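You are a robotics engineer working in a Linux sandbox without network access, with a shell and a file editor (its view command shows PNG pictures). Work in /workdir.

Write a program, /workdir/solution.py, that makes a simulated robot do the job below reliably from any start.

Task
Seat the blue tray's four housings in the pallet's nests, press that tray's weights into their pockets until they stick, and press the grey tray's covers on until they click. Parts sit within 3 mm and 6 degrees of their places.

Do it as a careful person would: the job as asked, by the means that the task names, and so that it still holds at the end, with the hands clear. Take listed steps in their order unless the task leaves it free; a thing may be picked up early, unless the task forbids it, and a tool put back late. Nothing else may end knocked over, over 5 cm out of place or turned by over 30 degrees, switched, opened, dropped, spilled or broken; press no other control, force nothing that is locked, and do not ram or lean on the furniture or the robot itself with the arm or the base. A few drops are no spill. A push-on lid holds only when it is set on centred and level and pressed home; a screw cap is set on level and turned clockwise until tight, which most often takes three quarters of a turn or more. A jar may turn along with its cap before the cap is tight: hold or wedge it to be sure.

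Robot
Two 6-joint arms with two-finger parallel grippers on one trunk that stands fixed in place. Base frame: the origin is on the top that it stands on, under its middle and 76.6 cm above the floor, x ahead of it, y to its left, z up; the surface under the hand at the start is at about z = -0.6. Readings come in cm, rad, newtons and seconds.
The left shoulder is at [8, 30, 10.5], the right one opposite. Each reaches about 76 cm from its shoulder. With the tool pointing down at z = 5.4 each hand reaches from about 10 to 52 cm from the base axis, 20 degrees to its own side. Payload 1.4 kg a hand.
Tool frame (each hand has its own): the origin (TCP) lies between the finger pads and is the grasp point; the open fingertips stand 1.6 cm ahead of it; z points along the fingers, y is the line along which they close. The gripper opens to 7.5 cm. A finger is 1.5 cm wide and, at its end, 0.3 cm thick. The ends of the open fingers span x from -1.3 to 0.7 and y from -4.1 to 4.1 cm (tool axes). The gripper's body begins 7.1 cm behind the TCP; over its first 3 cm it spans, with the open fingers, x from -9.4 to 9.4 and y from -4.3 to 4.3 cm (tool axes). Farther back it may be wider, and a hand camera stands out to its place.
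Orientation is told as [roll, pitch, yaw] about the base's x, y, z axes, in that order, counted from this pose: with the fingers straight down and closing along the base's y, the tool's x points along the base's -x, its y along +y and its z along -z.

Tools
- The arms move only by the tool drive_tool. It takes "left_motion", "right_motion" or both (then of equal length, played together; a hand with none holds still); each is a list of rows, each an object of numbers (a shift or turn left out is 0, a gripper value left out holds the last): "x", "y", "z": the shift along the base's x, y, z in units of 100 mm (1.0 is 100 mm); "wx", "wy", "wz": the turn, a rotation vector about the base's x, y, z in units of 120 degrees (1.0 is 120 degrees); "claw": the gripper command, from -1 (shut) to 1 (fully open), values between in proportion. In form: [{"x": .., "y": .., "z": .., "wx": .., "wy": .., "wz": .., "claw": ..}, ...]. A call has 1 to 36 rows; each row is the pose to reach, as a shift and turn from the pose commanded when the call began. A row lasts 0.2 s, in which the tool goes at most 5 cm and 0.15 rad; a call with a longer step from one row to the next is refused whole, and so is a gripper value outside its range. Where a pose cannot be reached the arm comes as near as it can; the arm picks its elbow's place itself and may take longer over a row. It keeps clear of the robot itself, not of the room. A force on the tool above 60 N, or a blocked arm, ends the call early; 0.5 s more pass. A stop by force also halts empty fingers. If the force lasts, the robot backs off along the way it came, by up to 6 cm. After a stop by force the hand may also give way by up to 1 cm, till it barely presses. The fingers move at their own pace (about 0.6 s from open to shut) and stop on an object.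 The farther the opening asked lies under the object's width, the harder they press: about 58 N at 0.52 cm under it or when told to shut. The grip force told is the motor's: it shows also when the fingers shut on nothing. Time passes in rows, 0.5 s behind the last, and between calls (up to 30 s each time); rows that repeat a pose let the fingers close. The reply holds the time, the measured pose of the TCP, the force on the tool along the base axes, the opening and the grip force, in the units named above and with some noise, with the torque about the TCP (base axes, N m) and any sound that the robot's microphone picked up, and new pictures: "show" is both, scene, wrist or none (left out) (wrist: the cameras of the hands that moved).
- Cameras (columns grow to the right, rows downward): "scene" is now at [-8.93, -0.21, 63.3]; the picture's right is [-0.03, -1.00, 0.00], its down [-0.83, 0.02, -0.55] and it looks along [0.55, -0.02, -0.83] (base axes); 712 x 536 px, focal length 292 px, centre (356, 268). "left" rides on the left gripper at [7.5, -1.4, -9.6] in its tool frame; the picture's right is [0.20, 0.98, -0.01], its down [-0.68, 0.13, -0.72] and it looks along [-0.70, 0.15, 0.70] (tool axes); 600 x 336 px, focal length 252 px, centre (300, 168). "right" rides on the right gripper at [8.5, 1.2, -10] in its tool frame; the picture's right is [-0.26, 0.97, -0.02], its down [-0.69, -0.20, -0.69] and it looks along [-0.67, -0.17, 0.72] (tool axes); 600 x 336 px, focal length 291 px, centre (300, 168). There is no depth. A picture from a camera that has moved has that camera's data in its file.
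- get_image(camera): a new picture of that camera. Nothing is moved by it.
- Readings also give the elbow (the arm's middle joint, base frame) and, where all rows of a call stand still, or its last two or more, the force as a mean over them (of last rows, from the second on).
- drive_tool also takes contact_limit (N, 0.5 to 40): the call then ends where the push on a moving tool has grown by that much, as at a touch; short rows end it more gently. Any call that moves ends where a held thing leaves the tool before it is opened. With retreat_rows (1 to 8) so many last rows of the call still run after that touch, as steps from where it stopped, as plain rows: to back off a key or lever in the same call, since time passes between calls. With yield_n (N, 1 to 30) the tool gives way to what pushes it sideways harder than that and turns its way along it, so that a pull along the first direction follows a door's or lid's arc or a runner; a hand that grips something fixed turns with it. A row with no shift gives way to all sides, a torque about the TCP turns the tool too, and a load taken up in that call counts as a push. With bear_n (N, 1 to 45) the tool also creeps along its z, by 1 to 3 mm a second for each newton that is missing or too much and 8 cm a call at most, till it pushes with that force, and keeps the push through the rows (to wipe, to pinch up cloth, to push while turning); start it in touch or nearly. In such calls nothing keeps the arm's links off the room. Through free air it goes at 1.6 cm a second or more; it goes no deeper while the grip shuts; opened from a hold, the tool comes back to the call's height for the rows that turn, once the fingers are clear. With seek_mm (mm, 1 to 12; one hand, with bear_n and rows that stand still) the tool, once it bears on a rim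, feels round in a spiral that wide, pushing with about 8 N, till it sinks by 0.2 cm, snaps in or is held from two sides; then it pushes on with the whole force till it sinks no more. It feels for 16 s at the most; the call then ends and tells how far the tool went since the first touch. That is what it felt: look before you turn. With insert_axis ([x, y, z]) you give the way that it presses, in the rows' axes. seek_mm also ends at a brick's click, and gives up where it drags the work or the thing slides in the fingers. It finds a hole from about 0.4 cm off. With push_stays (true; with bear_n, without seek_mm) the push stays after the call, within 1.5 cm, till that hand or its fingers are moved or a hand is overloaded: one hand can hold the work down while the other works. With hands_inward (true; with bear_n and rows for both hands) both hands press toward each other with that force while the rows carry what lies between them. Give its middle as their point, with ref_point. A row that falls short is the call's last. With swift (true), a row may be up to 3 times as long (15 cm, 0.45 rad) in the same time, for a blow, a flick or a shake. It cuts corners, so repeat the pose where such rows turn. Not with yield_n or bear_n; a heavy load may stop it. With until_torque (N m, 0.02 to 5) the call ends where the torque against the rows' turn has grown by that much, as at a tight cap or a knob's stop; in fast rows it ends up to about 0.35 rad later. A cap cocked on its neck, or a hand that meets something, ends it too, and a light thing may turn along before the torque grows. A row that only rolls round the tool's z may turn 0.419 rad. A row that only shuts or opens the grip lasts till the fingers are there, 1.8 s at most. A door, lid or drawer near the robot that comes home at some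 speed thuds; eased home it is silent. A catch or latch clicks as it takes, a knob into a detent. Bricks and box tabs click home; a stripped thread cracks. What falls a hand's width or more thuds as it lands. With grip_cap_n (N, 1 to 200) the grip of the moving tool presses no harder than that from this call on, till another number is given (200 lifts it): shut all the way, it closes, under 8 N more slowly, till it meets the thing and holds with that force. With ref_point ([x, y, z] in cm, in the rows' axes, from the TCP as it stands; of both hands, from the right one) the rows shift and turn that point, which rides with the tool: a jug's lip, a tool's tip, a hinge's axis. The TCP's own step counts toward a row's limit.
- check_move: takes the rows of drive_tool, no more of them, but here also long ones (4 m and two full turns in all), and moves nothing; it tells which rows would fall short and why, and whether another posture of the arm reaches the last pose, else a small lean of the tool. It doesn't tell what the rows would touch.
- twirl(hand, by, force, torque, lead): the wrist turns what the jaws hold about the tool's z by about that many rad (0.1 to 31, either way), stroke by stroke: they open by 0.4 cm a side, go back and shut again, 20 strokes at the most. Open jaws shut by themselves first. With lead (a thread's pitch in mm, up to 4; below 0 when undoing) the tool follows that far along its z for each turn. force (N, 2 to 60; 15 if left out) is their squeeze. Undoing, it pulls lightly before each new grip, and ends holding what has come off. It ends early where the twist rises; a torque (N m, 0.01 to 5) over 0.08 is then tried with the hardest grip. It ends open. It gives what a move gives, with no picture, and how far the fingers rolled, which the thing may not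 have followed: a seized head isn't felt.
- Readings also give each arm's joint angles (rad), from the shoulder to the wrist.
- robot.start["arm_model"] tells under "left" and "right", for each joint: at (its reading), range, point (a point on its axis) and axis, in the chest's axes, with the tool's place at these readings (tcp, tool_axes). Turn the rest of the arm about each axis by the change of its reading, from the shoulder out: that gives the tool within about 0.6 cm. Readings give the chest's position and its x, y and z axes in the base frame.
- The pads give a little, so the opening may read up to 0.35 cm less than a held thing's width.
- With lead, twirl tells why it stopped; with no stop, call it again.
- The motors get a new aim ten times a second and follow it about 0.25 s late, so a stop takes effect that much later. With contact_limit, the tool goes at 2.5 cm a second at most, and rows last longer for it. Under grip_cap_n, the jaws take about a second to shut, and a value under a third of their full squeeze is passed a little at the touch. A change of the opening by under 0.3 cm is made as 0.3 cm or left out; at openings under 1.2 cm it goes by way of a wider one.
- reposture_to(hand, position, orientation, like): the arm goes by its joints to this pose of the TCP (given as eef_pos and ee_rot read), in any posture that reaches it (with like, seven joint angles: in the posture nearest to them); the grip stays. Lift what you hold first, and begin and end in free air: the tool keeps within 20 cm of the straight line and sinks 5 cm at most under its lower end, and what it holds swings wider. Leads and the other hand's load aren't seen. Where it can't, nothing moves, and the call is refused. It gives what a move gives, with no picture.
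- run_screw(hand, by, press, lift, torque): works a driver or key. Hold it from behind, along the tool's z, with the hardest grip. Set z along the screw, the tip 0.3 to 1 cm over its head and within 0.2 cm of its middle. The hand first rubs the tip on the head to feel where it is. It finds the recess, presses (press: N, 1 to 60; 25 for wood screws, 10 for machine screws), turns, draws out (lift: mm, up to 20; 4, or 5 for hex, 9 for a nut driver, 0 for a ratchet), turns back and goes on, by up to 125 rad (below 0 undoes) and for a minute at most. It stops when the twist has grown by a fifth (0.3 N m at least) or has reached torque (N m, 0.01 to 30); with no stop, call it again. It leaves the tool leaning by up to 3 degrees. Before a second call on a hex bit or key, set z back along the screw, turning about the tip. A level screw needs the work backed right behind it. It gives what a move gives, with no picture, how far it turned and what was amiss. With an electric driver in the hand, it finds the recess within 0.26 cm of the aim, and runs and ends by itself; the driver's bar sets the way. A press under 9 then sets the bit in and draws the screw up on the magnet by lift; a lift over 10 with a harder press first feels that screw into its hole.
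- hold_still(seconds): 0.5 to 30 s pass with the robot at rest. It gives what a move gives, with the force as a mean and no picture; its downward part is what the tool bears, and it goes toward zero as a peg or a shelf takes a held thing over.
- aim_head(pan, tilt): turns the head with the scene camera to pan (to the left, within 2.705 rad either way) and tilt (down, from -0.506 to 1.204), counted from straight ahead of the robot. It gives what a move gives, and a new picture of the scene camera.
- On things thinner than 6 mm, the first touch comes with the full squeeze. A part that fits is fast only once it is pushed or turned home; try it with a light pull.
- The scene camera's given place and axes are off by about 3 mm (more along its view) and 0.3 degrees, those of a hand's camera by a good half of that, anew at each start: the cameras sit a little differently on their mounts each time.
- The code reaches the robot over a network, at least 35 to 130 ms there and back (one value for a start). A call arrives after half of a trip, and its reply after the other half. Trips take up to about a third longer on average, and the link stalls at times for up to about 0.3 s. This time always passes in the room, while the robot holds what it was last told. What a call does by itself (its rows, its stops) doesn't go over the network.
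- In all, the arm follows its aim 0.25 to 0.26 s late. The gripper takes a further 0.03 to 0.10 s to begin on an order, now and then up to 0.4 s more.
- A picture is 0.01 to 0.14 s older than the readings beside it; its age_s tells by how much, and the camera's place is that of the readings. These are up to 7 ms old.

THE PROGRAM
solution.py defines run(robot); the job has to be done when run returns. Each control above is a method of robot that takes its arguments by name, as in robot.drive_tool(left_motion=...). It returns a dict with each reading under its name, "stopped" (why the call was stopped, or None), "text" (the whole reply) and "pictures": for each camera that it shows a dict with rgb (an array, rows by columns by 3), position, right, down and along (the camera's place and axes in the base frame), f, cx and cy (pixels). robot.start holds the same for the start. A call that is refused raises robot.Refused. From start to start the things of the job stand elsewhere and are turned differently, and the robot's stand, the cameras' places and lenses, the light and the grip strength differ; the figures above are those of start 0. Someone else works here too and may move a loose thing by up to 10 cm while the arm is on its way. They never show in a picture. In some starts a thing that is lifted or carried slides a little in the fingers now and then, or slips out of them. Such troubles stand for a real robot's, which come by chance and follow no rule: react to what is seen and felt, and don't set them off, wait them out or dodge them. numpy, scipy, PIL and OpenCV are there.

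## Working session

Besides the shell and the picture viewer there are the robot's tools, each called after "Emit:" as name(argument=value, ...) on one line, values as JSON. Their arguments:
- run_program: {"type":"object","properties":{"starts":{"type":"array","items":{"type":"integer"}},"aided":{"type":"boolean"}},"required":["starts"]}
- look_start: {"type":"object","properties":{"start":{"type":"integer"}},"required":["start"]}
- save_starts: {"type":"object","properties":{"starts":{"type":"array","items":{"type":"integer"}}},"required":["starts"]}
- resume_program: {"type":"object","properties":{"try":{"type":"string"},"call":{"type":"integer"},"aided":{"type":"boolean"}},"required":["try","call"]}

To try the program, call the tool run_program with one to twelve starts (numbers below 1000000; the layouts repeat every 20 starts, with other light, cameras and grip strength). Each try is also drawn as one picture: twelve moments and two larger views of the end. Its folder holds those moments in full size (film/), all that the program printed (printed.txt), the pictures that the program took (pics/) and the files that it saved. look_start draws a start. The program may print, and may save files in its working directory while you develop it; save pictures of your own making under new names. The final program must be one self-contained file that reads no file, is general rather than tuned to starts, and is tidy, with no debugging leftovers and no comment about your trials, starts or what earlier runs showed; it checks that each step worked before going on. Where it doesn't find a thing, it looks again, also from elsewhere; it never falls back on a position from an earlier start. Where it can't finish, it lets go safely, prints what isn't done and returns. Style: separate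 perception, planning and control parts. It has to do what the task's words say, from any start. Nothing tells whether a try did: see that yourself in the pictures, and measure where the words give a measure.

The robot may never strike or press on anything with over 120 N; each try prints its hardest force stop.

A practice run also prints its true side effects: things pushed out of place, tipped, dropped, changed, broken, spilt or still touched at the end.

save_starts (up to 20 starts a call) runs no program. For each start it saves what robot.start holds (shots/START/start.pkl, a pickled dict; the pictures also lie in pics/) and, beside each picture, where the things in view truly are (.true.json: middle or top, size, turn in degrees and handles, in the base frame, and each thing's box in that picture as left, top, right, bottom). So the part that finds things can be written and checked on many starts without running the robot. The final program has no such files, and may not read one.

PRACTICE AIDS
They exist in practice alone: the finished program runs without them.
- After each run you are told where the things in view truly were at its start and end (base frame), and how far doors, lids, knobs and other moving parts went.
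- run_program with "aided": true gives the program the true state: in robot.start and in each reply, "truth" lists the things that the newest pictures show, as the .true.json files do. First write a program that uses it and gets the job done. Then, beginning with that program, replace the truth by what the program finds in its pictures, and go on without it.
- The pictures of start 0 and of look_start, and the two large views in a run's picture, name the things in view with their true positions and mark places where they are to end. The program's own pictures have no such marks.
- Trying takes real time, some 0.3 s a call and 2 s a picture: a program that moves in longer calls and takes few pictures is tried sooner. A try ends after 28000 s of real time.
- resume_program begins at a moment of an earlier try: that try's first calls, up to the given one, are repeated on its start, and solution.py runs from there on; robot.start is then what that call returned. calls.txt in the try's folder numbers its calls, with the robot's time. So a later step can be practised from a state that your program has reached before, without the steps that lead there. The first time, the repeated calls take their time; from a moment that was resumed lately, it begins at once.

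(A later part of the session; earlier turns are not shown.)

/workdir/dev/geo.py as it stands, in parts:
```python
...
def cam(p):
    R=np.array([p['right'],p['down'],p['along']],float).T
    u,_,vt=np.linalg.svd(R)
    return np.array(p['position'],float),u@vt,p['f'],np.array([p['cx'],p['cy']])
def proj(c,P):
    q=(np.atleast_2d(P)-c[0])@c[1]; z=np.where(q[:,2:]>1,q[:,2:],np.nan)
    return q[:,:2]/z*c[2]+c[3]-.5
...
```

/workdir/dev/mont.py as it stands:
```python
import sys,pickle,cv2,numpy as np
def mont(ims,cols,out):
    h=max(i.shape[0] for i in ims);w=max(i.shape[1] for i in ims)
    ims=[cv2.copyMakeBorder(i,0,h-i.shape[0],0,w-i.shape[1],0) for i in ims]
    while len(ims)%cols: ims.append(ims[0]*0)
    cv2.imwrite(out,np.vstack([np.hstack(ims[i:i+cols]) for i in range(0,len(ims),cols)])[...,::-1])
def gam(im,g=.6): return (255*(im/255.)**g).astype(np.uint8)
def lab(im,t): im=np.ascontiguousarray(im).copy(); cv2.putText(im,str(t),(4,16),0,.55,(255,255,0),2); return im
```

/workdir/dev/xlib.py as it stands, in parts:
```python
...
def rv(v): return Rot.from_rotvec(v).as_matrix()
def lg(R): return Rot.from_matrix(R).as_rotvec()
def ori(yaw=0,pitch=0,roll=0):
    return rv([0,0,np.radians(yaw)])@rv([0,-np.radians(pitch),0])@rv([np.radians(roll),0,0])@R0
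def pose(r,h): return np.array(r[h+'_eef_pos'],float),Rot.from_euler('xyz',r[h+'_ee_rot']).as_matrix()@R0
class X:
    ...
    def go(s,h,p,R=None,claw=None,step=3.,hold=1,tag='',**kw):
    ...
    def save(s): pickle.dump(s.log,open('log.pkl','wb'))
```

View /workdir/v/a.png

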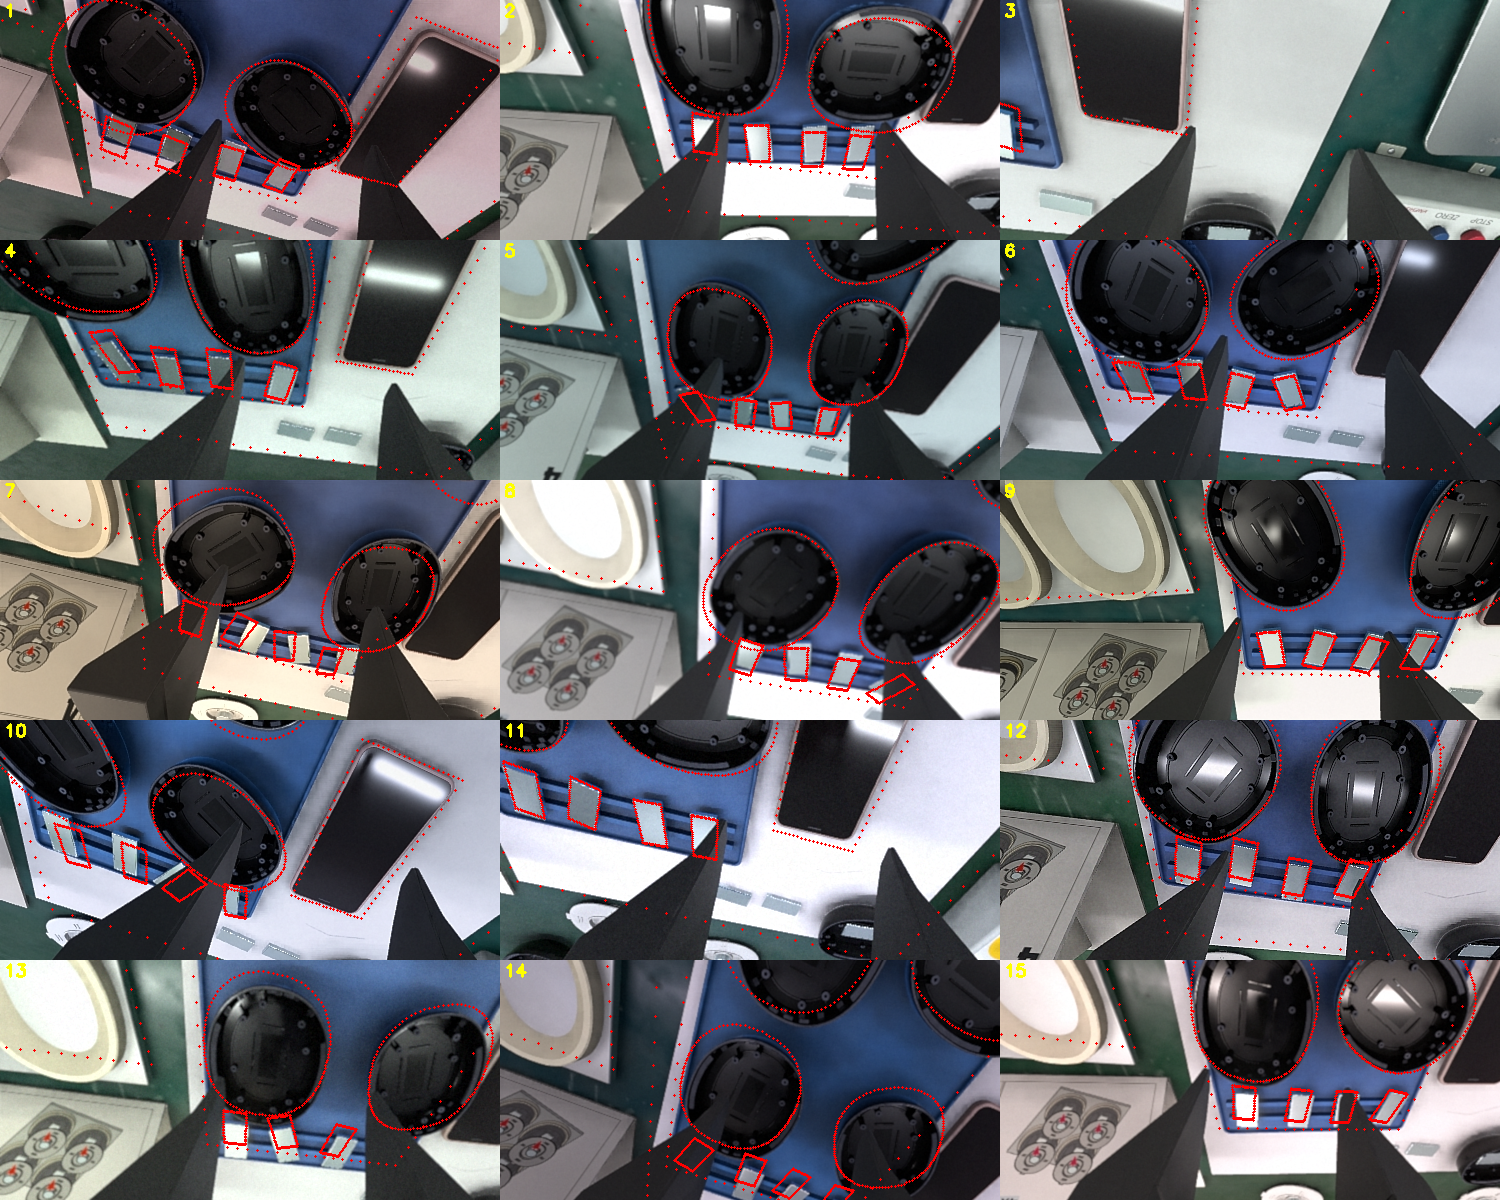

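```bash
cd /workdir; cat >> dev/xlib.py <<'E'
J6=[0,1,3,4,5,6]
class Kin:
    def __init__(s,start,h):
        m=start['arm_model'][h]; c=np.array(start['chest position'])
        s.at=np.array(m['at'])[J6]; s.rng=np.array(m['range'])[J6]; s.pt=np.array(m['point'])[J6]+c
        s.ax=np.array(m['axis'])[J6]; s.ax/=np.linalg.norm(s.ax,axis=1)[:,None]; s.tcp=np.array(m['tcp'])+c
        u,_,vt=np.linalg.svd(np.array(m['tool_axes']).T); s.R=u@vt
    def fk(s,q,full=False):
        R=np.eye(3);t=np.zeros(3);P=[];A=[]
        Rs=Rot.from_rotvec(s.ax*(q-s.at)[:,None]).as_matrix()
        for i in range(6):
            P.append(R@s.pt[i]+t);A.append(R@s.ax[i])
            R=R@Rs[i]; t=P[-1]-R@s.pt[i]
        p=R@s.tcp+t
        return (p,R@s.R,np.array(P),np.array(A)) if full else (p,R@s.R)
    def ik(s,p,R,q):
        q=np.array(q,float)
        for i in range(50):
            pp,RR,P,A=s.fk(q,True); e=np.r_[p-pp,20*lg(R@RR.T)]
            if abs(e).max()<1e-3: return q
            J=np.r_[np.cross(A,pp-P).T,20*A.T]; d=np.linalg.solve(J.T@J+.1*np.eye(6),J.T@e); q+=d*min(1,.4/abs(d).max())
        return q*np.nan
def joints(r,h): return np.array(r[h+'_joint angles'])[J6]
E
python3 -c "
import sys; sys.path.insert(0,'dev')
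from geo import *
L=pickle.load(open('runs/002_start0/log.pkl','rb'))
for h,I in (('left',range(0,16)),('right',range(15,29))):
  K=Kin(L[0][1],h); qp=K.at
  for i in I:
    r=L[i][1]; q=joints(r,h); p,R=K.fk(q); pp,RR=pose(r,h)
    qm=K.ik(pp,RR,q); qc=K.ik(*L[i][2][h],q)
    print(i,p-pp,np.degrees(lg(R@RR.T)).round(2),'dq',(q-qp).round(2),'lag',((qc-qm)*1000).round()); qp=q
"
```

```text
0 [-0.002  0.031  0.035] [-0.05  0.03 -0.  ] dq [-0. -0. -0.  0.  0. -0.] lag [0. 0. 0. 0. 0. 0.]
1 [-0.01   0.006  0.014] [-0.02 -0.03  0.06] dq [ 0.27 -0.35  0.48 -0.12  0.    0.25] lag [ 1. -1.  3. -7.  9. 12.]
2 [0.019 0.012 0.017] [-0.   -0.13 -0.01] dq [ 0.1   0.02  0.21  0.01 -0.07  0.08] lag [ -1.   4.   2.  -4. -14.  12.]
3 [-0.043  0.005 -0.017] [ 0.03  0.19 -0.08] dq [ 0.03  0.15  0.    0.08 -0.11  0.  ] lag [ -2.   5.   4.   8. -11.  -0.]
4 [-0.013 -0.013 -0.028] [-0.08  0.07  0.  ] dq [ 0.04 -0.29  0.11 -0.29  0.18  0.08] lag [ -3.   3.  -1. -10.   7.   8.]
5 [-0.038  0.01  -0.02 ] [ 0.08  0.   -0.  ] dq [ 0.13 -0.04  0.04 -0.01  0.   -1.07] lag [  2. -11.  10.   1.   8. -14.]
6 [0.002 0.006 0.004] [-0.01 -0.01  0.03] dq [ 0.11  0.39 -0.16  0.31  0.29  0.17] lag [ 2.  2. -1. 10. 10. 15.]
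7 [-0.008  0.015 -0.035] [ 0.04 -0.04 -0.05] dq [-0.26 -0.68  0.39 -0.55 -0.58 -0.27] lag [  0.  -6.   7. -13. -13. -13.]
8 [-0.03  -0.008  0.05 ] [ 0.06 -0.07 -0.12] dq [ 0.5   0.85 -1.02  0.65  0.38  0.3 ] lag [  44.  221. -331.  248.   52.   38.]
9 [-0.01  -0.017 -0.008] [-0.08  0.02 -0.06] dq [ 0.02 -0.34  0.63 -0.56 -0.14  0.01] lag [  54.  169. -234.  158.   43.   31.]
10 [0.026 0.016 0.016] [-0.07 -0.05 -0.03] dq [-0.07 -0.02 -0.15  0.18  0.13  1.3 ] lag [ -14.  143. -194.  128.  -86.  -20.]
11 [-0.011  0.014 -0.011] [ 0.05  0.06 -0.07] dq [-0.69 -0.01 -0.07  0.04 -0.05 -0.66] lag [  53.  154. -197.  168.  -33.   18.]
12 [ 0.006  0.027 -0.055] [0.07 0.04 0.06] dq [-0.09  0.44 -0.39 -0.05 -0.01 -0.09] lag [  45.  171. -293.  244.  -20.   13.]
13 [ 0.017 -0.048  0.016] [-0.03 -0.01 -0.07] dq [ 0.    0.05  0.03 -0.08 -0.   -0.  ] lag [  43.  171. -294.  246.  -20.   11.]
14 [0.004 0.015 0.009] [ 0.04 -0.03  0.04] dq [-0.01 -0.11  0.06  0.15 -0.13 -1.48] lag [102.  50. -95.  69. 114.  59.]
15 [ 0.004  0.046 -0.02 ] [0.04 0.1  0.03] dq [-0.16 -0.58  0.43  0.05  0.1   1.29] lag [  81.  126. -142.  141.   12.   68.]
15 [0.034 0.001 0.007] [-0.    0.03  0.  ] dq [-0.  0. -0. -0. -0. -0.] lag [ 1.  2. -2.  2.  2.  1.]
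16 [-0.049  0.005 -0.004] [ 0.08  0.03 -0.05] dq [ 0.28 -0.42  0.56 -0.12 -0.    0.27] lag [  9.   3.   0. -10.   7.  16.]
17 [-0.023 -0.011 -0.006] [-0.08  0.01  0.06] dq [ 0.1  -0.08  0.36 -0.28  0.    0.09] lag [  2.  -5.   7. -12.   8.  12.]
18 [-0.046 -0.021 -0.014] [-0.    0.13 -0.03] dq [-0.05  0.33 -0.14  0.28 -0.15 -0.07] lag [ -1.   6.  -0.  12.  -7. -13.]
19 [ 0.013 -0.026 -0.019] [-0.    0.02 -0.12] dq [ 0.06 -0.68  0.4  -0.54  0.04 -0.41] lag [ -52. -218.  173. -206.  -86. -188.]
20 [-0.034  0.009 -0.008] [0.01 0.01 0.04] dq [-0.03  0.17 -0.12  0.22 -0.24 -1.08] lag [-211.   25.   16.   36. -258. -404.]
21 [-0.021  0.024  0.012] [ 0.03 -0.01  0.03] dq [ 0.51  0.2  -0.16 -0.28  0.15  0.85] lag [ -89. -159.  206. -266. -134. -180.]
22 [-0.043  0.018 -0.007] [0.04 0.11 0.  ] dq [ 0.27  0.5  -0.55 -0.15  0.05  0.28] lag [ -25. -144.  319. -430.  -44. -137.]
23 [-0.002 -0.024  0.015] [-0.08  0.07 -0.07] dq [-0.08  0.28 -0.62  0.96  0.17 -0.09] lag [-100.  -22.    8.  237.  125. -254.]
24 [0.015 0.07  0.02 ] [ 0.04 -0.13  0.13] dq [-0.33 -0.38  0.57 -0.63  0.18  0.83] lag [-220.  138. -343.  383. -135. -343.]
25 [-0.069  0.02  -0.077] [-0.05  0.11  0.03] dq [ 0.15  0.09 -0.25 -0.11  0.25  0.04] lag [-205.  121. -394.  425. -200. -272.]
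26 [0.042 0.025 0.047] [ 0.08 -0.07 -0.08] dq [-0.18 -0.29  0.39 -0.16 -0.09 -0.14] lag [-229.  140. -386.  415. -204. -319.]
27 [ 0.004  0.004 -0.02 ] [-0.02  0.08  0.03] dq [ 0.28  0.54 -0.62  0.24 -0.03  0.13] lag [-172.  109. -365.  449. -174. -272.]
28 [ 0.01  -0.005  0.018] [-0.07 -0.05 -0.12] dq [-0.69 -0.93  1.01  0.2  -0.27 -0.24] lag [-298.  286. -368.  318.  -59. -469.]
```

```bash
cd /workdir; cat >> dev/geo.py <<'E'
def rectify(im,c,o,R,half=6.5,k=50):
    g=np.arange(-half,half,1/k); X,Y=np.meshgrid(g,-g)
    P=np.c_[X.ravel(),Y.ravel(),0*X.ravel()]@R.T+o
    uv=np.nan_to_num(proj(c,P),nan=-1).astype(np.float32).reshape(len(g),len(g),2)
    return cv2.remap(im,uv[...,0],uv[...,1],cv2.INTER_CUBIC)
def grid(im,half=6.5,k=50):
    im=im.copy()
    for i in range(-int(half),int(half)+1):
        for j in range(-int(half),int(half)+1): cv2.circle(im,(int((i+half)*k),int((j+half)*k)),2 if i*j==0 else 1,(255,0,0),-1)
    return im
E
python3 -c "
import sys; sys.path.insert(0,'dev')
from geo import *
L=pickle.load(open('runs/002_start0/log.pkl','rb'))
T=L[0][1]['truth'];o=[]
for i,h,t,dz in [(4,'left',1,1.8),(5,'left',1,1.8),(5,'left',1,-1.5),(17,'right',10,-.3),(18,'right',10,-.3),(20,'right',10,-.3)]:
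    p=L[i][1]['pictures'][h];t=T[t]
    o.append(grid(rectify(gam(p['rgb'],.6 if h=='left' else 1),cam(p),np.array(t['centre'])+[0,0,dz],rv([0,0,np.radians(t['yaw'])]),k=40),k=40))
for i,h in [(8,'left'),(23,'right'),(0,'scene')]:
    p=L[i][1]['pictures'][h];t=T[0]
    o.append(grid(rectify(p['rgb'],cam(p),np.array(t['centre'])+[0,0,1.3],rv([0,0,np.radians(t['yaw']+90)]),13,20),13,20))
mont(o,3,'v/a.png')
"
```

```text
(no output)
```

View /workdir/v/a.png

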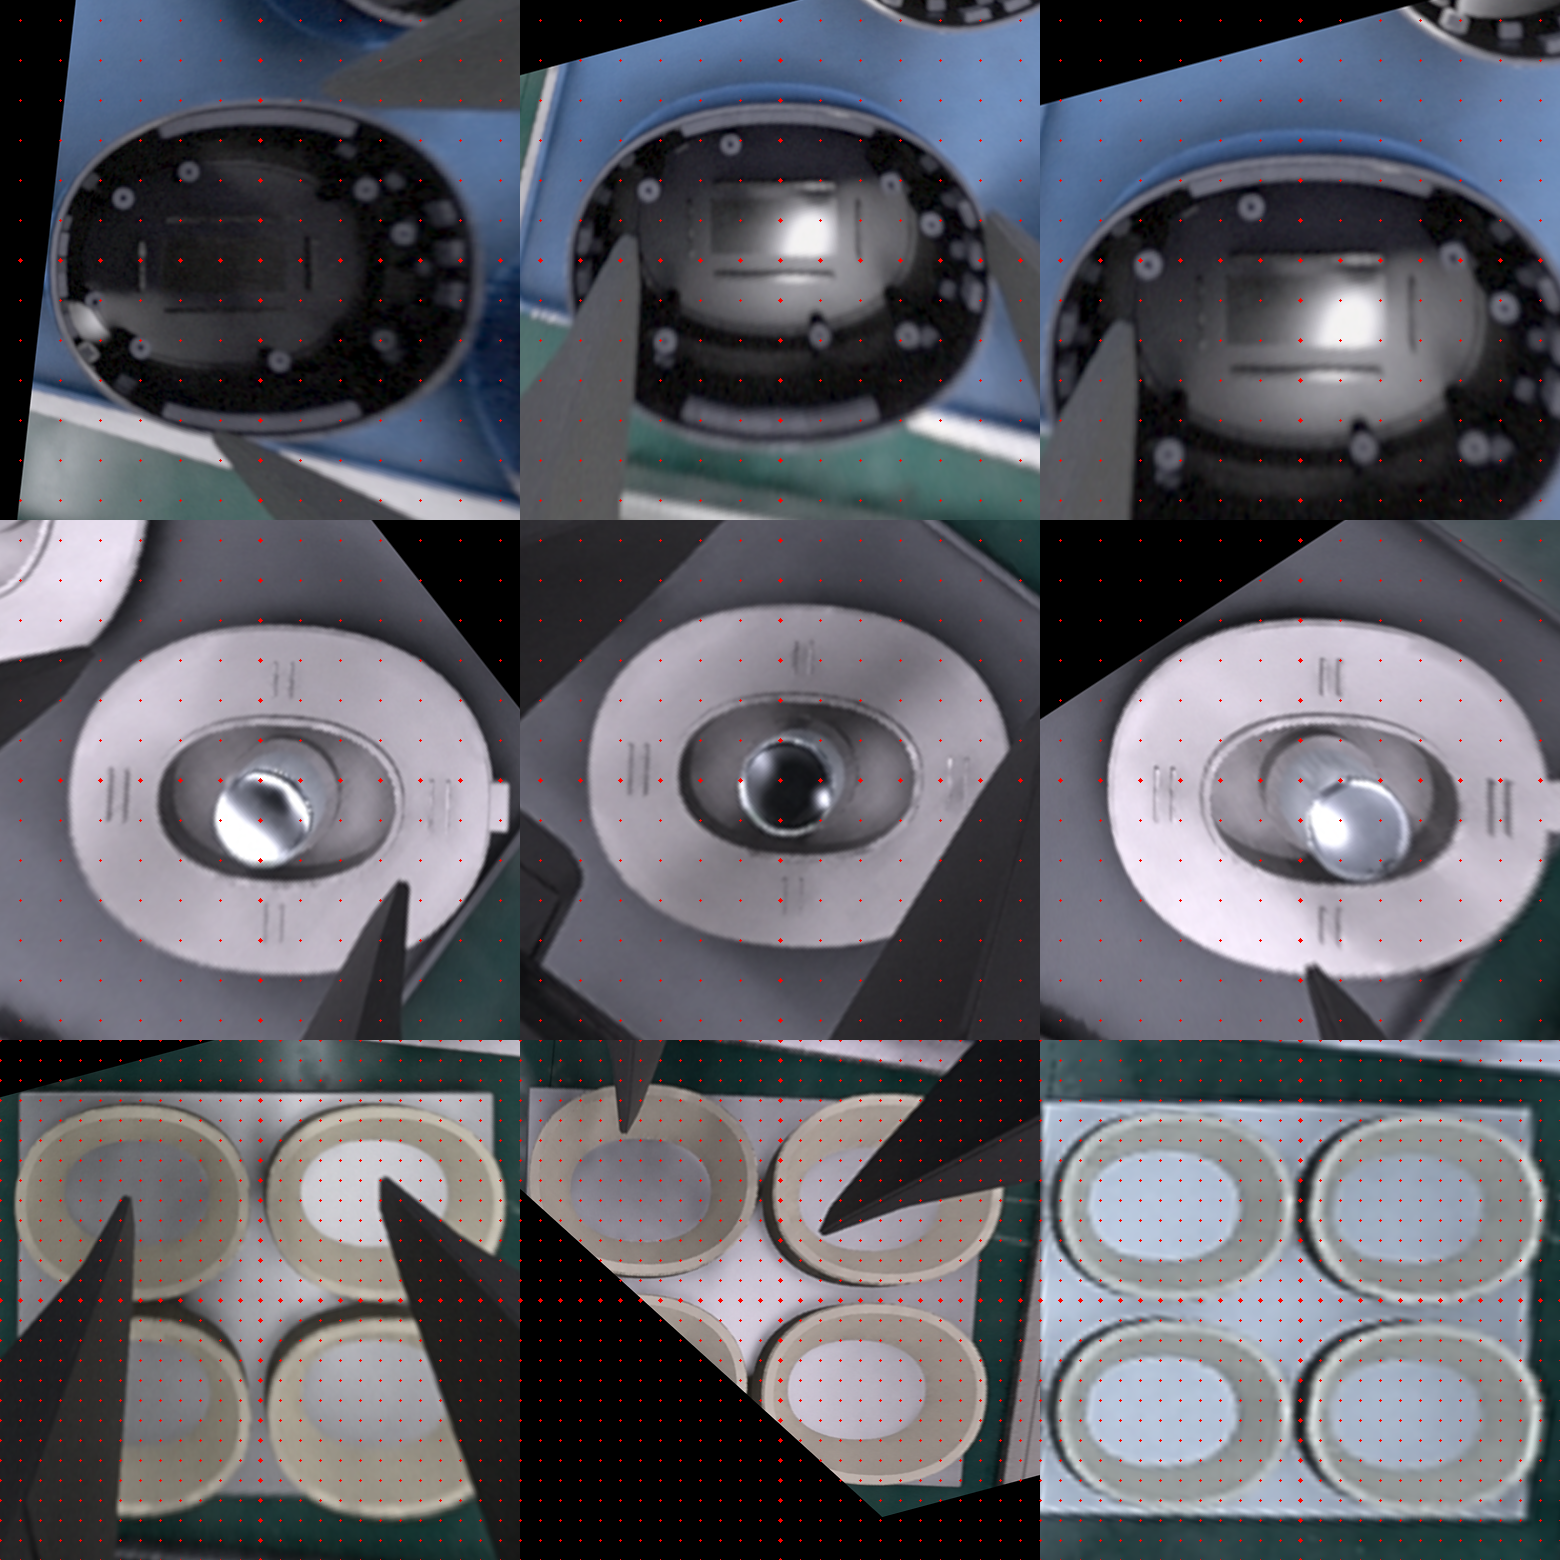

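```bash
cd /workdir; cat > dev/e2.py <<'E'
def near(r,name,p):
    T=[t for t in r.get('truth',[]) if t['name']==name]
    t=min(T,key=lambda t:np.linalg.norm(np.array(t['centre'][:2])-p[:2])) if T else None
    print('   ',t); return t
def say(r): print('    >>',[l for l in r['text'].split('\n') if not l.startswith(('left_','right_','chest','head','time','left joints allow','right joints allow'))],{k:v for k,v in r.items() if 'sound' in k})
def run(robot):
    x=X(robot); Z=np.array([0,0,1.])
    try:
        r=robot.aim_head(pan=0.,tilt=0.3); x.log.append(('head',dict(r),{}))
        r=robot.aim_head(pan=0.,tilt=1.); x.log.append(('head',dict(r),{}))
        h='left'
        H=np.array([25.1,19.2,3.8]); g=H+rv([0,0,np.radians(17)])@[0,4.1,0]
        x.go(h,g+5*Z,ori(17),claw=3.5,show='wrist')
        x.go(h,g,show='wrist',step=1.5)
        r=x.go(h,g,claw=0,hold=4,show='wrist'); near(r,'speaker housing',H); say(r)
        r=x.go(h,g+6*Z,show='both'); near(r,'speaker housing',H)
        N=np.array([29.8,-.7,0])+rv([0,0,np.radians(7)])@[-6.25,5.25,0]; print('nest',N)
        g=N+rv([0,0,np.radians(7)])@[0,4.1,3.8]
        r=x.go(h,g+6*Z,ori(7),show='wrist'); near(r,'speaker housing',N)
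        r=x.go(h,g+2*Z,show='wrist'); near(r,'speaker housing',N)
        r=x.go(h,g,show='wrist',step=1); near(r,'speaker housing',N)
        r=x.go(h,g-.6*Z,show='wrist',step=1); near(r,'speaker housing',N)
        r=x.go(h,g-.6*Z,claw=2.5,hold=3,show='wrist'); near(r,'speaker housing',N);say(r)
        r=x.go(h,g+6*Z,show='wrist'); t=near(r,'speaker housing',N)
        W=np.array([46.8,18.8,1.0])
        x.go(h,W+7*Z,ori(3,10),claw=3.8,show='wrist')
        x.go(h,W+1.45*Z,show='wrist',step=1.5)
        r=x.go(h,W+1.45*Z,claw=0,hold=4,show='wrist'); near(r,'ballast weight',W);say(r)
        r=x.go(h,W+7*Z,show='wrist'); near(r,'ballast weight',W)
        N=np.array(t['centre']);N[2]=t['foot_top_z'][0]
        r=x.go(h,N+8*Z,ori(7,10),show='wrist'); near(r,'ballast weight',N)
        r=x.go(h,N+3*Z,show='wrist'); w=near(r,'ballast weight',N)
        c=N+(N-w['centre'])*[1,1,0]
        r=x.go(h,c+2.2*Z,show='wrist'); near(r,'ballast weight',N)
        r=x.go(h,c+1.6*Z,show='wrist'); near(r,'ballast weight',N);say(r)
        r=x.go(h,c+1.6*Z,claw=3,hold=3,show='wrist'); near(r,'ballast weight',N);say(r)
        r=x.go(h,c+4*Z,ori(7),show='wrist'); near(r,'ballast weight',N)
        r=x.go(h,c+4*Z,claw=0,hold=3)
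        for z in (2.5,2,1.5,1,0.5,0,-1,-2):
            r=x.go(h,c+z*Z,hold=2,step=.5,show='wrist'); near(r,'ballast weight',N);say(r)
            if r[h+'_contact_force'][2]>35 or r['stopped']: break
        r=x.go(h,c+8*Z,show='wrist'); near(r,'ballast weight',N);near(r,'speaker housing',N)
        x.go(h,[30,30,12],ori(0))
        h='right'
        C=np.array([25.3,-20.7,1.5])-rv([0,0,np.radians(127)])@[.22,0,0]+[-.2,.5,0]
        x.go(h,C+5*Z,ori(70),claw=4.5,show='wrist')
        x.go(h,C+.8*Z,show='wrist',step=1.5)
        r=x.go(h,C+.8*Z,claw=0,hold=4,show='wrist'); near(r,'housing cover',C);say(r)
        r=x.go(h,C+7*Z,show='wrist'); near(r,'housing cover',C)
        r=x.go(h,[26,-12,9],ori(70+30))
        r=x.go(h,N+9*Z,ori(70+60),show='wrist'); near(r,'housing cover',N)
        r=x.go(h,N+7*Z,show='wrist'); w=near(r,'housing cover',N)
        c=N+(N-w['centre']+rv([0,0,np.radians(187)])@[.22,0,0])*[1,1,0]
        for z in (6.5,6,5.5,5,4,3,2,1):
            r=x.go(h,c+z*Z,hold=2,step=.5,show='wrist'); near(r,'housing cover',N);say(r)
            if r[h+'_contact_force'][2]>35 or r['stopped']: break
        r=x.go(h,c+5.5*Z)
        r=x.go(h,c+5.5*Z,claw=4,hold=3)
        r=x.go(h,c+10*Z,show='both'); near(r,'housing cover',N)
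    finally: x.save()
E
cat dev/xlib.py dev/e2.py > solution.py
```

```text
(no output)
```

Emit:
run_program(starts=[0], aided=true)

```text
start 0: the program ran to its end; ended at 72 s after 44 calls; force stops 0; side effects: batch weight0 is still touched; picture: runs/005_start0/film.png
truly, at the start (base frame, cm): nest pallet middle [29.8, -0.7, 0.6], turned -83.0 degrees; speaker housing middle [25.1, 19.2, 2.0], turned 17.0 degrees; speaker housing middle [25.7, 31.1, 2.0], turned -54.0 degrees; speaker housing middle [37.4, 18.8, 2.0], turned 135.0 degrees; speaker housing middle [37.9, 29.2, 2.0], turned 157.0 degrees; ballast weight middle [46.8, 18.8, 1.2], turned -177.0 degrees; housing cover middle [38.5, -20.2, 0.6], turned -95.0 degrees; ballast weight middle [47.0, 24.0, 1.2], turned -179.0 degrees; housing cover middle [40.2, -31.2, 0.6], turned 178.0 degrees; ballast weight middle [46.9, 28.5, 1.2], turned -164.0 degrees; housing cover middle [25.3, -20.7, 0.6], turned 127.0 degrees; ballast weight middle [46.4, 33.5, 1.2], turned 172.0 degrees; housing cover middle [24.2, -31.8, 0.6], turned 38.0 degrees; housing tray middle [33.9, 25.5, 0.4], turned 93.0 degrees; work board middle [38.4, 36.1, -0.4], turned -87.0 degrees; cover tray middle [31.9, -26.0, -0.2], turned -88.0 degrees
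truly, at the end (base frame, cm): nest pallet middle [29.8, -0.7, 0.6], turned -83.0 degrees; speaker housing middle [23.1, 3.7, 2.4], turned 7.0 degrees; speaker housing middle [25.7, 31.1, 2.0], turned -54.0 degrees; speaker housing middle [37.4, 18.8, 2.0], turned 135.0 degrees; speaker housing middle [37.9, 29.2, 2.0], turned 157.0 degrees; ballast weight middle [29.4, 29.9, 10.4], turned -180.0 degrees; housing cover middle [38.5, -20.2, 0.6], turned -95.0 degrees; ballast weight middle [46.9, 28.5, 1.2], turned -164.0 degrees; housing cover middle [23.4, 3.8, 4.8], turned -172.0 degrees; ballast weight middle [46.4, 33.5, 1.2], turned 172.0 degrees; housing tray middle [33.9, 25.5, 0.4], turned 93.0 degrees; work board middle [38.4, 36.1, -0.4], turned -87.0 degrees; mobile phone middle [35.6, 42.4, 0.2], turned -86.0 degrees; steel weight middle [54.8, 37.2, 0.0], turned -96.0 degrees; steel weight middle [54.5, 43.1, 0.0], turned -94.0 degrees; cover tray middle [31.9, -26.0, -0.2], turned -88.0 degrees
.8]}
35  right t 59.8 cmd [23.   3.8  7.6] err [-0.19 -0.17  0.22] [-0.243  0.469 -0.282] F [0.5, -0.1, -0.1] open 2.16 57.8 None
    {'name': 'housing cover', 'centre': [23.2, 3.0, 5.9], 'size': [11.0, 8.5, 1.8], 'yaw': -173.0, 'tilt': 1, 'foot_top_z': [4.9, 7.0]}
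36  right t 61.5 cmd [22.582  4.573  7.1  ] err [-0.022 -0.213  0.06 ] [-0.171  0.38   0.406] F [-0.6, -4.0, -1.6] open 2.16 57.8 None
    {'name': 'housing cover', 'centre': [23.1, 3.6, 5.3], 'size': [11.0, 8.5, 1.8], 'yaw': -172.0, 'tilt': 1, 'foot_top_z': [4.3, 6.3]}
    >> [] {}
37  right t 62.8 cmd [22.582  4.573  6.6  ] err [ 0.118 -0.143  0.24 ] [-0.161  0.014  0.405] F [0.3, -0.2, 3.5] open 2.16 58.2 None
    {'name': 'housing cover', 'centre': [23.3, 3.7, 5.0], 'size': [11.0, 8.5, 1.8], 'yaw': -172.0, 'tilt': 1, 'foot_top_z': [4.0, 6.0]}
    >> [] {}
38  right t 64.0 cmd [22.582  4.573  6.1  ] err [ 0.198 -0.243  0.56 ] [-0.485 -0.935  0.409] F [-1.7, 3.1, 12.4] open 2.16 58.0 None
    {'name': 'housing cover', 'centre': [23.2, 3.7, 4.9], 'size': [11.0, 8.5, 1.8], 'yaw': -171.0, 'tilt': 2, 'foot_top_z': [3.9, 6.0]}
    >> [] {}
39  right t 65.3 cmd [22.582  4.573  5.6  ] err [ 0.248 -0.253  0.93 ] [-0.227 -1.241  0.355] F [-3.3, 2.6, 19.4] open 2.16 57.9 None
    {'name': 'housing cover', 'centre': [23.3, 3.7, 4.9], 'size': [11.0, 8.5, 1.8], 'yaw': -171.0, 'tilt': 2, 'foot_top_z': [3.8, 6.0]}
    >> [] {}
40  right t 66.9 cmd [22.582  4.573  4.6  ] err [ 0.168 -0.473  1.47 ] [-0.512 -1.704  0.189] F [-6.3, 1.7, 26.8] open 2.16 58.4 None
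    {'name': 'housing cover', 'centre': [23.3, 3.7, 4.8], 'size': [11.0, 8.5, 1.8], 'yaw': -172.0, 'tilt': 3, 'foot_top_z': [3.6, 6.0]}
    >> [] {}
41  right t 68.3 cmd [22.582  4.573  3.6  ] err [ 0.138 -0.533  2.05 ] [-0.672 -2.138  0.196] F [-6.7, 4.6, 39.0] open 2.16 58.1 None
    {'name': 'housing cover', 'centre': [23.3, 3.7, 4.7], 'size': [11.0, 8.5, 1.8], 'yaw': -172.0, 'tilt': 3, 'foot_top_z': [3.5, 6.0]}
    >> [] {}
42  right t 69.4 cmd [22.582  4.573  6.1  ] err [ 0.268 -0.183  0.48 ] [-0.224 -1.607 -0.099] F [-2.3, -3.4, 6.3] open 2.16 58.6 None
43  right t 71.0 cmd [22.582  4.573  6.1  ] err [ 0.138 -0.223  0.36 ] [-0.372 -0.984 -0.164] F [-0.1, 0.4, 6.2] open 3.98 0.0 None
44  right t 72.3 cmd [22.582  4.573 10.6  ] err [ 0.138  0.107 -0.03 ] [ 0.368 -0.439 -0.168] F [-1.1, -2.1, -1.1] open 3.98 0.2 None
    {'name': 'housing cover', 'centre': [23.4, 3.8, 4.8], 'size': [11.0, 8.5, 1.8], 'yaw': -172.0, 'tilt': 3, 'foot_top_z': [3.6, 6.0]}
```

```bash
cd /workdir; cat runs/004_start0/printed.txt | sed "s/'size': [^]]*], //; s/'name': //"
```

```text
cat: runs/004_start0/printed.txt: No such file or directory
```

```bash
cd /workdir; cat runs/005_start0/printed.txt | sed "s/'size': [^]]*], //; s/'name': //" | grep -v '>> \[\] {}' | head -62; python3 -c "
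import sys; sys.path.insert(0,'dev')
from geo import *
L=pickle.load(open('runs/005_start0/log.pkl','rb'))
def w(i):
    P=L[i][1]['pictures']; return P['left' if 'left' in P else 'right']['rgb']
mont([lab(gam(w(i),.7)[:,80:540],i) for i in (4,5,7,9,12,14,15,16,17,20,21,22,31,32,33)],3,'v/a.png')
mont([L[1][1]['pictures']['scene']['rgb']],1,'v/b.png')
"
```

```text
3  left t 5.3 cmd [23.901 23.121  8.8  ] err [-0.191 -0.021  0.09 ] [-0.165  0.549 -0.613] F [2.7, 0.0, 1.0] open 3.51 0.1 None
4  left t 7.0 cmd [23.901 23.121  3.8  ] err [-0.241 -0.071  0.16 ] [-0.281  0.334 -0.326] F [-0.4, 1.3, 0.9] open 3.51 0.0 None
5  left t 9.0 cmd [23.901 23.121  3.8  ] err [-0.211 -0.181  0.25 ] [-0.917  0.26  -0.209] F [1.0, 0.5, 7.3] open 0.34 58.4 None
    {'speaker housing', 'centre': [24.9, 19.2, 2.0], 'yaw': 16.0, 'tilt': 1, 'foot_top_z': [0.1, 3.9]}
6  left t 10.5 cmd [23.901 23.121  9.8  ] err [-0.101 -0.041 -0.22 ] [-0.493 -0.15  -0.212] F [-0.5, 0.5, -3.2] open 0.31 58.4 None
    {'speaker housing', 'centre': [25.1, 19.5, 7.2], 'yaw': 17.0, 'tilt': 4, 'foot_top_z': [5.1, 9.4]}
nest [22.957  3.749  0.   ]
7  left t 12.6 cmd [22.457  7.819  9.8  ] err [-0.027  0.081 -0.07 ] [-0.526  0.053 -0.525] F [-2.4, 2.9, -1.2] open 0.31 58.5 None
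    {'speaker housing', 'centre': [23.1, 4.5, 7.2], 'yaw': 7.0, 'tilt': 6, 'foot_top_z': [5.0, 9.4]}
8  left t 13.8 cmd [22.457  7.819  5.8  ] err [-0.137  0.141  0.13 ] [-0.061  0.512 -0.354] F [-0.3, -0.2, 0.9] open 0.31 58.4 None
    {'speaker housing', 'centre': [23.0, 4.6, 3.4], 'yaw': 7.0, 'tilt': 6, 'foot_top_z': [1.1, 5.6]}
9  left t 15.1 cmd [22.457  7.819  3.8  ] err [-0.257 -0.319  0.78 ] [-1.851  0.988 -0.164] F [1.3, 3.9, 18.3] open 0.34 57.8 None
    {'speaker housing', 'centre': [22.9, 4.0, 2.4], 'yaw': 6.0, 'tilt': 2, 'foot_top_z': [0.5, 4.4]}
10  left t 16.2 cmd [22.457  7.819  3.2  ] err [-0.417 -0.289  0.96 ] [-1.675  1.409  0.126] F [0.8, 2.9, 24.7] open 0.34 58.4 None
    {'speaker housing', 'centre': [23.0, 3.8, 2.4], 'yaw': 6.0, 'tilt': 0, 'foot_top_z': [0.6, 4.2]}
11  left t 19.1 cmd [22.457  7.819  3.2  ] err [-0.297 -0.489  1.39 ] [-2.594  1.349  0.311] F [0.9, -0.6, 0.7] open 2.52 0.1 None
    {'speaker housing', 'centre': [23.0, 3.8, 2.4], 'yaw': 7.0, 'tilt': 0, 'foot_top_z': [0.6, 4.2]}
12  left t 20.5 cmd [22.457  7.819  9.8  ] err [ 0.013 -0.189 -0.28 ] [-0.319  0.25  -0.181] F [0.7, 1.1, -2.3] open 2.52 0.0 None
    {'speaker housing', 'centre': [23.0, 3.8, 2.4], 'yaw': 7.0, 'tilt': 0, 'foot_top_z': [0.6, 4.2]}
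13  left t 23.2 cmd [46.8 18.8  8. ] err [ 0.09 -0.12  0.29] [-0.545 -0.345  0.509] F [-6.0, 1.9, -0.6] open 3.82 0.1 None
14  left t 24.9 cmd [46.8  18.8   2.45] err [-0.1  -0.11  0.25] [-0.415  0.352  0.312] F [1.1, -0.2, 0.5] open 3.82 0.1 None
15  left t 26.9 cmd [46.8  18.8   2.45] err [-0.05 -0.14  0.22] [-0.409  0.238  0.254] F [-5.5, 0.6, 0.4] open 2.11 58.2 None
    {'ballast weight', 'centre': [46.8, 18.9, 1.2], 'yaw': -177.0, 'tilt': 0, 'foot_top_z': [0.9, 1.5]}
16  left t 28.1 cmd [46.8 18.8  8. ] err [ 0.25 -0.17 -0.34] [-0.406  0.18   0.254] F [0.5, 0.3, -2.0] open 2.11 57.9 None
    {'ballast weight', 'centre': [47.1, 18.8, 6.1], 'yaw': -177.0, 'tilt': 0, 'foot_top_z': [5.8, 6.3]}
17  left t 31.1 cmd [23.   3.8  8.6] err [-0.06 -0.25 -0.06] [-0.317  0.283 -0.976] F [1.1, -2.0, -0.2] open 2.11 58.4 None
    {'ballast weight', 'centre': [23.1, 4.1, 6.8], 'yaw': -174.0, 'tilt': 2, 'foot_top_z': [6.5, 7.1]}
18  left t 32.3 cmd [23.   3.8  3.6] err [-0.68  0.64  0.85] [ 1.332  1.28  -0.625] F [0.6, -0.5, 23.4] open 2.11 58.4 None
    {'ballast weight', 'centre': [22.5, 5.0, 2.9], 'yaw': -174.0, 'tilt': 4, 'foot_top_z': [2.6, 3.2]}
19  left t 33.4 cmd [23.5  2.6  2.8] err [-1.35  1.82  1.13] [ 3.677  2.901 -1.175] F [0.3, 4.1, 30.4] open 2.11 57.7 None
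    {'ballast weight', 'centre': [22.5, 5.0, 2.9], 'yaw': -174.0, 'tilt': 6, 'foot_top_z': [2.4, 3.3]}
20  left t 34.5 cmd [23.5  2.6  2.2] err [-1.4   1.89  1.58] [ 3.893  3.035 -1.258] F [2.1, -0.1, 45.3] open 2.11 58.3 None
    {'ballast weight', 'centre': [22.5, 5.0, 2.8], 'yaw': -174.0, 'tilt': 6, 'foot_top_z': [2.4, 3.3]}
21  left t 36.2 cmd [23.5  2.6  2.2] err [-1.27  1.78  1.23] [ 3.386  2.981 -1.337] F [0.7, 3.2, 34.7] open 2.94 0.0 None
    {'ballast weight', 'centre': [22.6, 4.8, 2.7], 'yaw': -176.0, 'tilt': 0, 'foot_top_z': [2.4, 2.9]}
22  left t 37.4 cmd [23.5  2.6  4.6] err [-0.05  0.65  0.04] [ 1.662 -0.372  0.113] F [-3.1, 5.0, -0.1] open 2.99 0.1 None
    {'ballast weight', 'centre': [22.9, 4.0, 3.1], 'yaw': -178.0, 'tilt': 2, 'foot_top_z': [2.8, 3.4]}
23  left t 39.0 cmd [23.5  2.6  4.6] err [0.03 0.1  0.05] [ 0.263 -0.256  0.22 ] F [-1.5, 1.7, 0.3] open 2.13 57.3 None
24  left t 40.7 cmd [23.5  2.6  3.1] err [-0.25  0.21  1.03] [-0.349  0.476  0.392] F [2.7, 1.3, 25.7] open 2.13 58.3 None
    {'ballast weight', 'centre': [23.1, 3.1, 2.8], 'yaw': -171.0, 'tilt': 3, 'foot_top_z': [2.4, 3.1]}
25  left t 41.9 cmd [23.5  2.6  2.6] err [-0.33  0.28  1.17] [-0.271  0.774  0.392] F [2.4, 2.1, 28.1] open 2.13 58.5 None
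    {'ballast weight', 'centre': [23.0, 3.1, 2.7], 'yaw': -172.0, 'tilt': 3, 'foot_top_z': [2.3, 3.1]}
26  left t 43.2 cmd [23.5  2.6  2.1] err [-0.38  0.32  1.54] [-0.406  0.93   0.394] F [5.9, 3.3, 36.4] open 2.13 57.8 None
    {'ballast weight', 'centre': [23.0, 3.1, 2.6], 'yaw': -172.0, 'tilt': 4, 'foot_top_z': [2.3, 3.0]}
27  left t 44.6 cmd [23.5  2.6  8.6] err [ 0.03 -0.1  -0.25] [-0.433  0.236 -0.009] F [0.4, 0.8, -1.7] open 2.13 58.1 None
    {'ballast weight', 'centre': [23.2, 2.9, 6.5], 'yaw': -173.0, 'tilt': 3, 'foot_top_z': [6.2, 6.8]}
    {'speaker housing', 'centre': [23.0, 3.7, 2.4], 'yaw': 7.0, 'tilt': 0, 'foot_top_z': [0.6, 4.2]}
28  left t 47.5 cmd [30. 30. 12.] err [ 0.06 -0.04 -0.08] [ 0.231 -0.17   0.917] F [-2.7, 0.0, -2.6] open 2.11 58.0 None
29  right t 50.2 cmd [ 25.232 -20.376   6.5  ] err [-0.182 -0.014  0.04 ] [-0.029  0.744 -0.846] F [1.8, 1.5, 0.8] open 4.5 0.2 None
30  right t 51.6 cmd [ 25.232 -20.376   2.3  ] err [-0.162 -0.004  0.1  ] [ 0.179  0.484 -0.615] F [0.7, 0.5, 0.6] open 4.5 0.2 None
31  right t 53.5 cmd [ 25.232 -20.376   2.3  ] err [-0.132  0.016  0.05 ] [ 0.139  0.376 -0.615] F [1.8, 1.0, 2.5] open 2.16 58.1 None
    {'housing cover', 'centre': [25.4, -20.7, 0.6], 'yaw': 127.0, 'tilt': 0, 'foot_top_z': [-0.2, 1.5]}
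32  right t 54.9 cmd [ 25.232 -20.376   8.5  ] err [ 0.118  0.226 -0.11 ] [ 0.524 -0.07  -0.385] F [0.5, 0.2, -2.1] open 2.16 57.6 None
    {'housing cover', 'centre': [25.7, -20.5, 6.6], 'yaw': 127.0, 'tilt': 1, 'foot_top_z': [5.7, 7.5]}
33  right t 56.6 cmd [ 26. -12.   9.] err [-0.08  0.15 -0.04] [ 0.604 -0.129 -0.478] F [-1.8, -3.1, -1.5] open 2.16 58.4 None
34  right t 58.7 cmd [23.   3.8  9.6] err [-0.08  0.02  0.1 ] [ 0.506  0.198 -0.512] F [-1.4, -4.5, -1.3] open 2.16 58.0 None
    {'housing cover', 'centre': [23.3, 3.3, 7.8], 'yaw': -173.0, 'tilt': 1, 'foot_top_z': [6.9, 8.8]}
35  right t 59.8 cmd [23.   3.8  7.6] err [-0.19 -0.17  0.22] [-0.243  0.469 -0.282] F [0.5, -0.1, -0.1] open 2.16 57.8 None
    {'housing cover', 'centre': [23.2, 3.0, 5.9], 'yaw': -173.0, 'tilt': 1, 'foot_top_z': [4.9, 7.0]}
36  right t 61.5 cmd [22.582  4.573  7.1  ] err [-0.022 -0.213  0.06 ] [-0.171  0.38   0.406] F [-0.6, -4.0, -1.6] open 2.16 57.8 None
    {'housing cover', 'centre': [23.1, 3.6, 5.3], 'yaw': -172.0, 'tilt': 1, 'foot_top_z': [4.3, 6.3]}
37  right t 62.8 cmd [22.582  4.573  6.6  ] err [ 0.118 -0.143  0.24 ] [-0.161  0.014  0.405] F [0.3, -0.2, 3.5] open 2.16 58.2 NoneTraceback (most recent call last):
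  File "<string>", line 7, in <module>
    mont([lab(gam(w(i),.7)[:,80:540],i) for i in (4,5,7,9,12,14,15,16,17,20,21,22,31,32,33)],3,'v/a.png')
                  ~^^^
  File "<string>", line 6, in w
    P=L[i][1]['pictures']; return P['left' if 'left' in P else 'right']['rgb']
                                  ~^^^^^^^^^^^^^^^^^^^^^^^^^^^^^^^^^^^^
KeyError: 'right'
```

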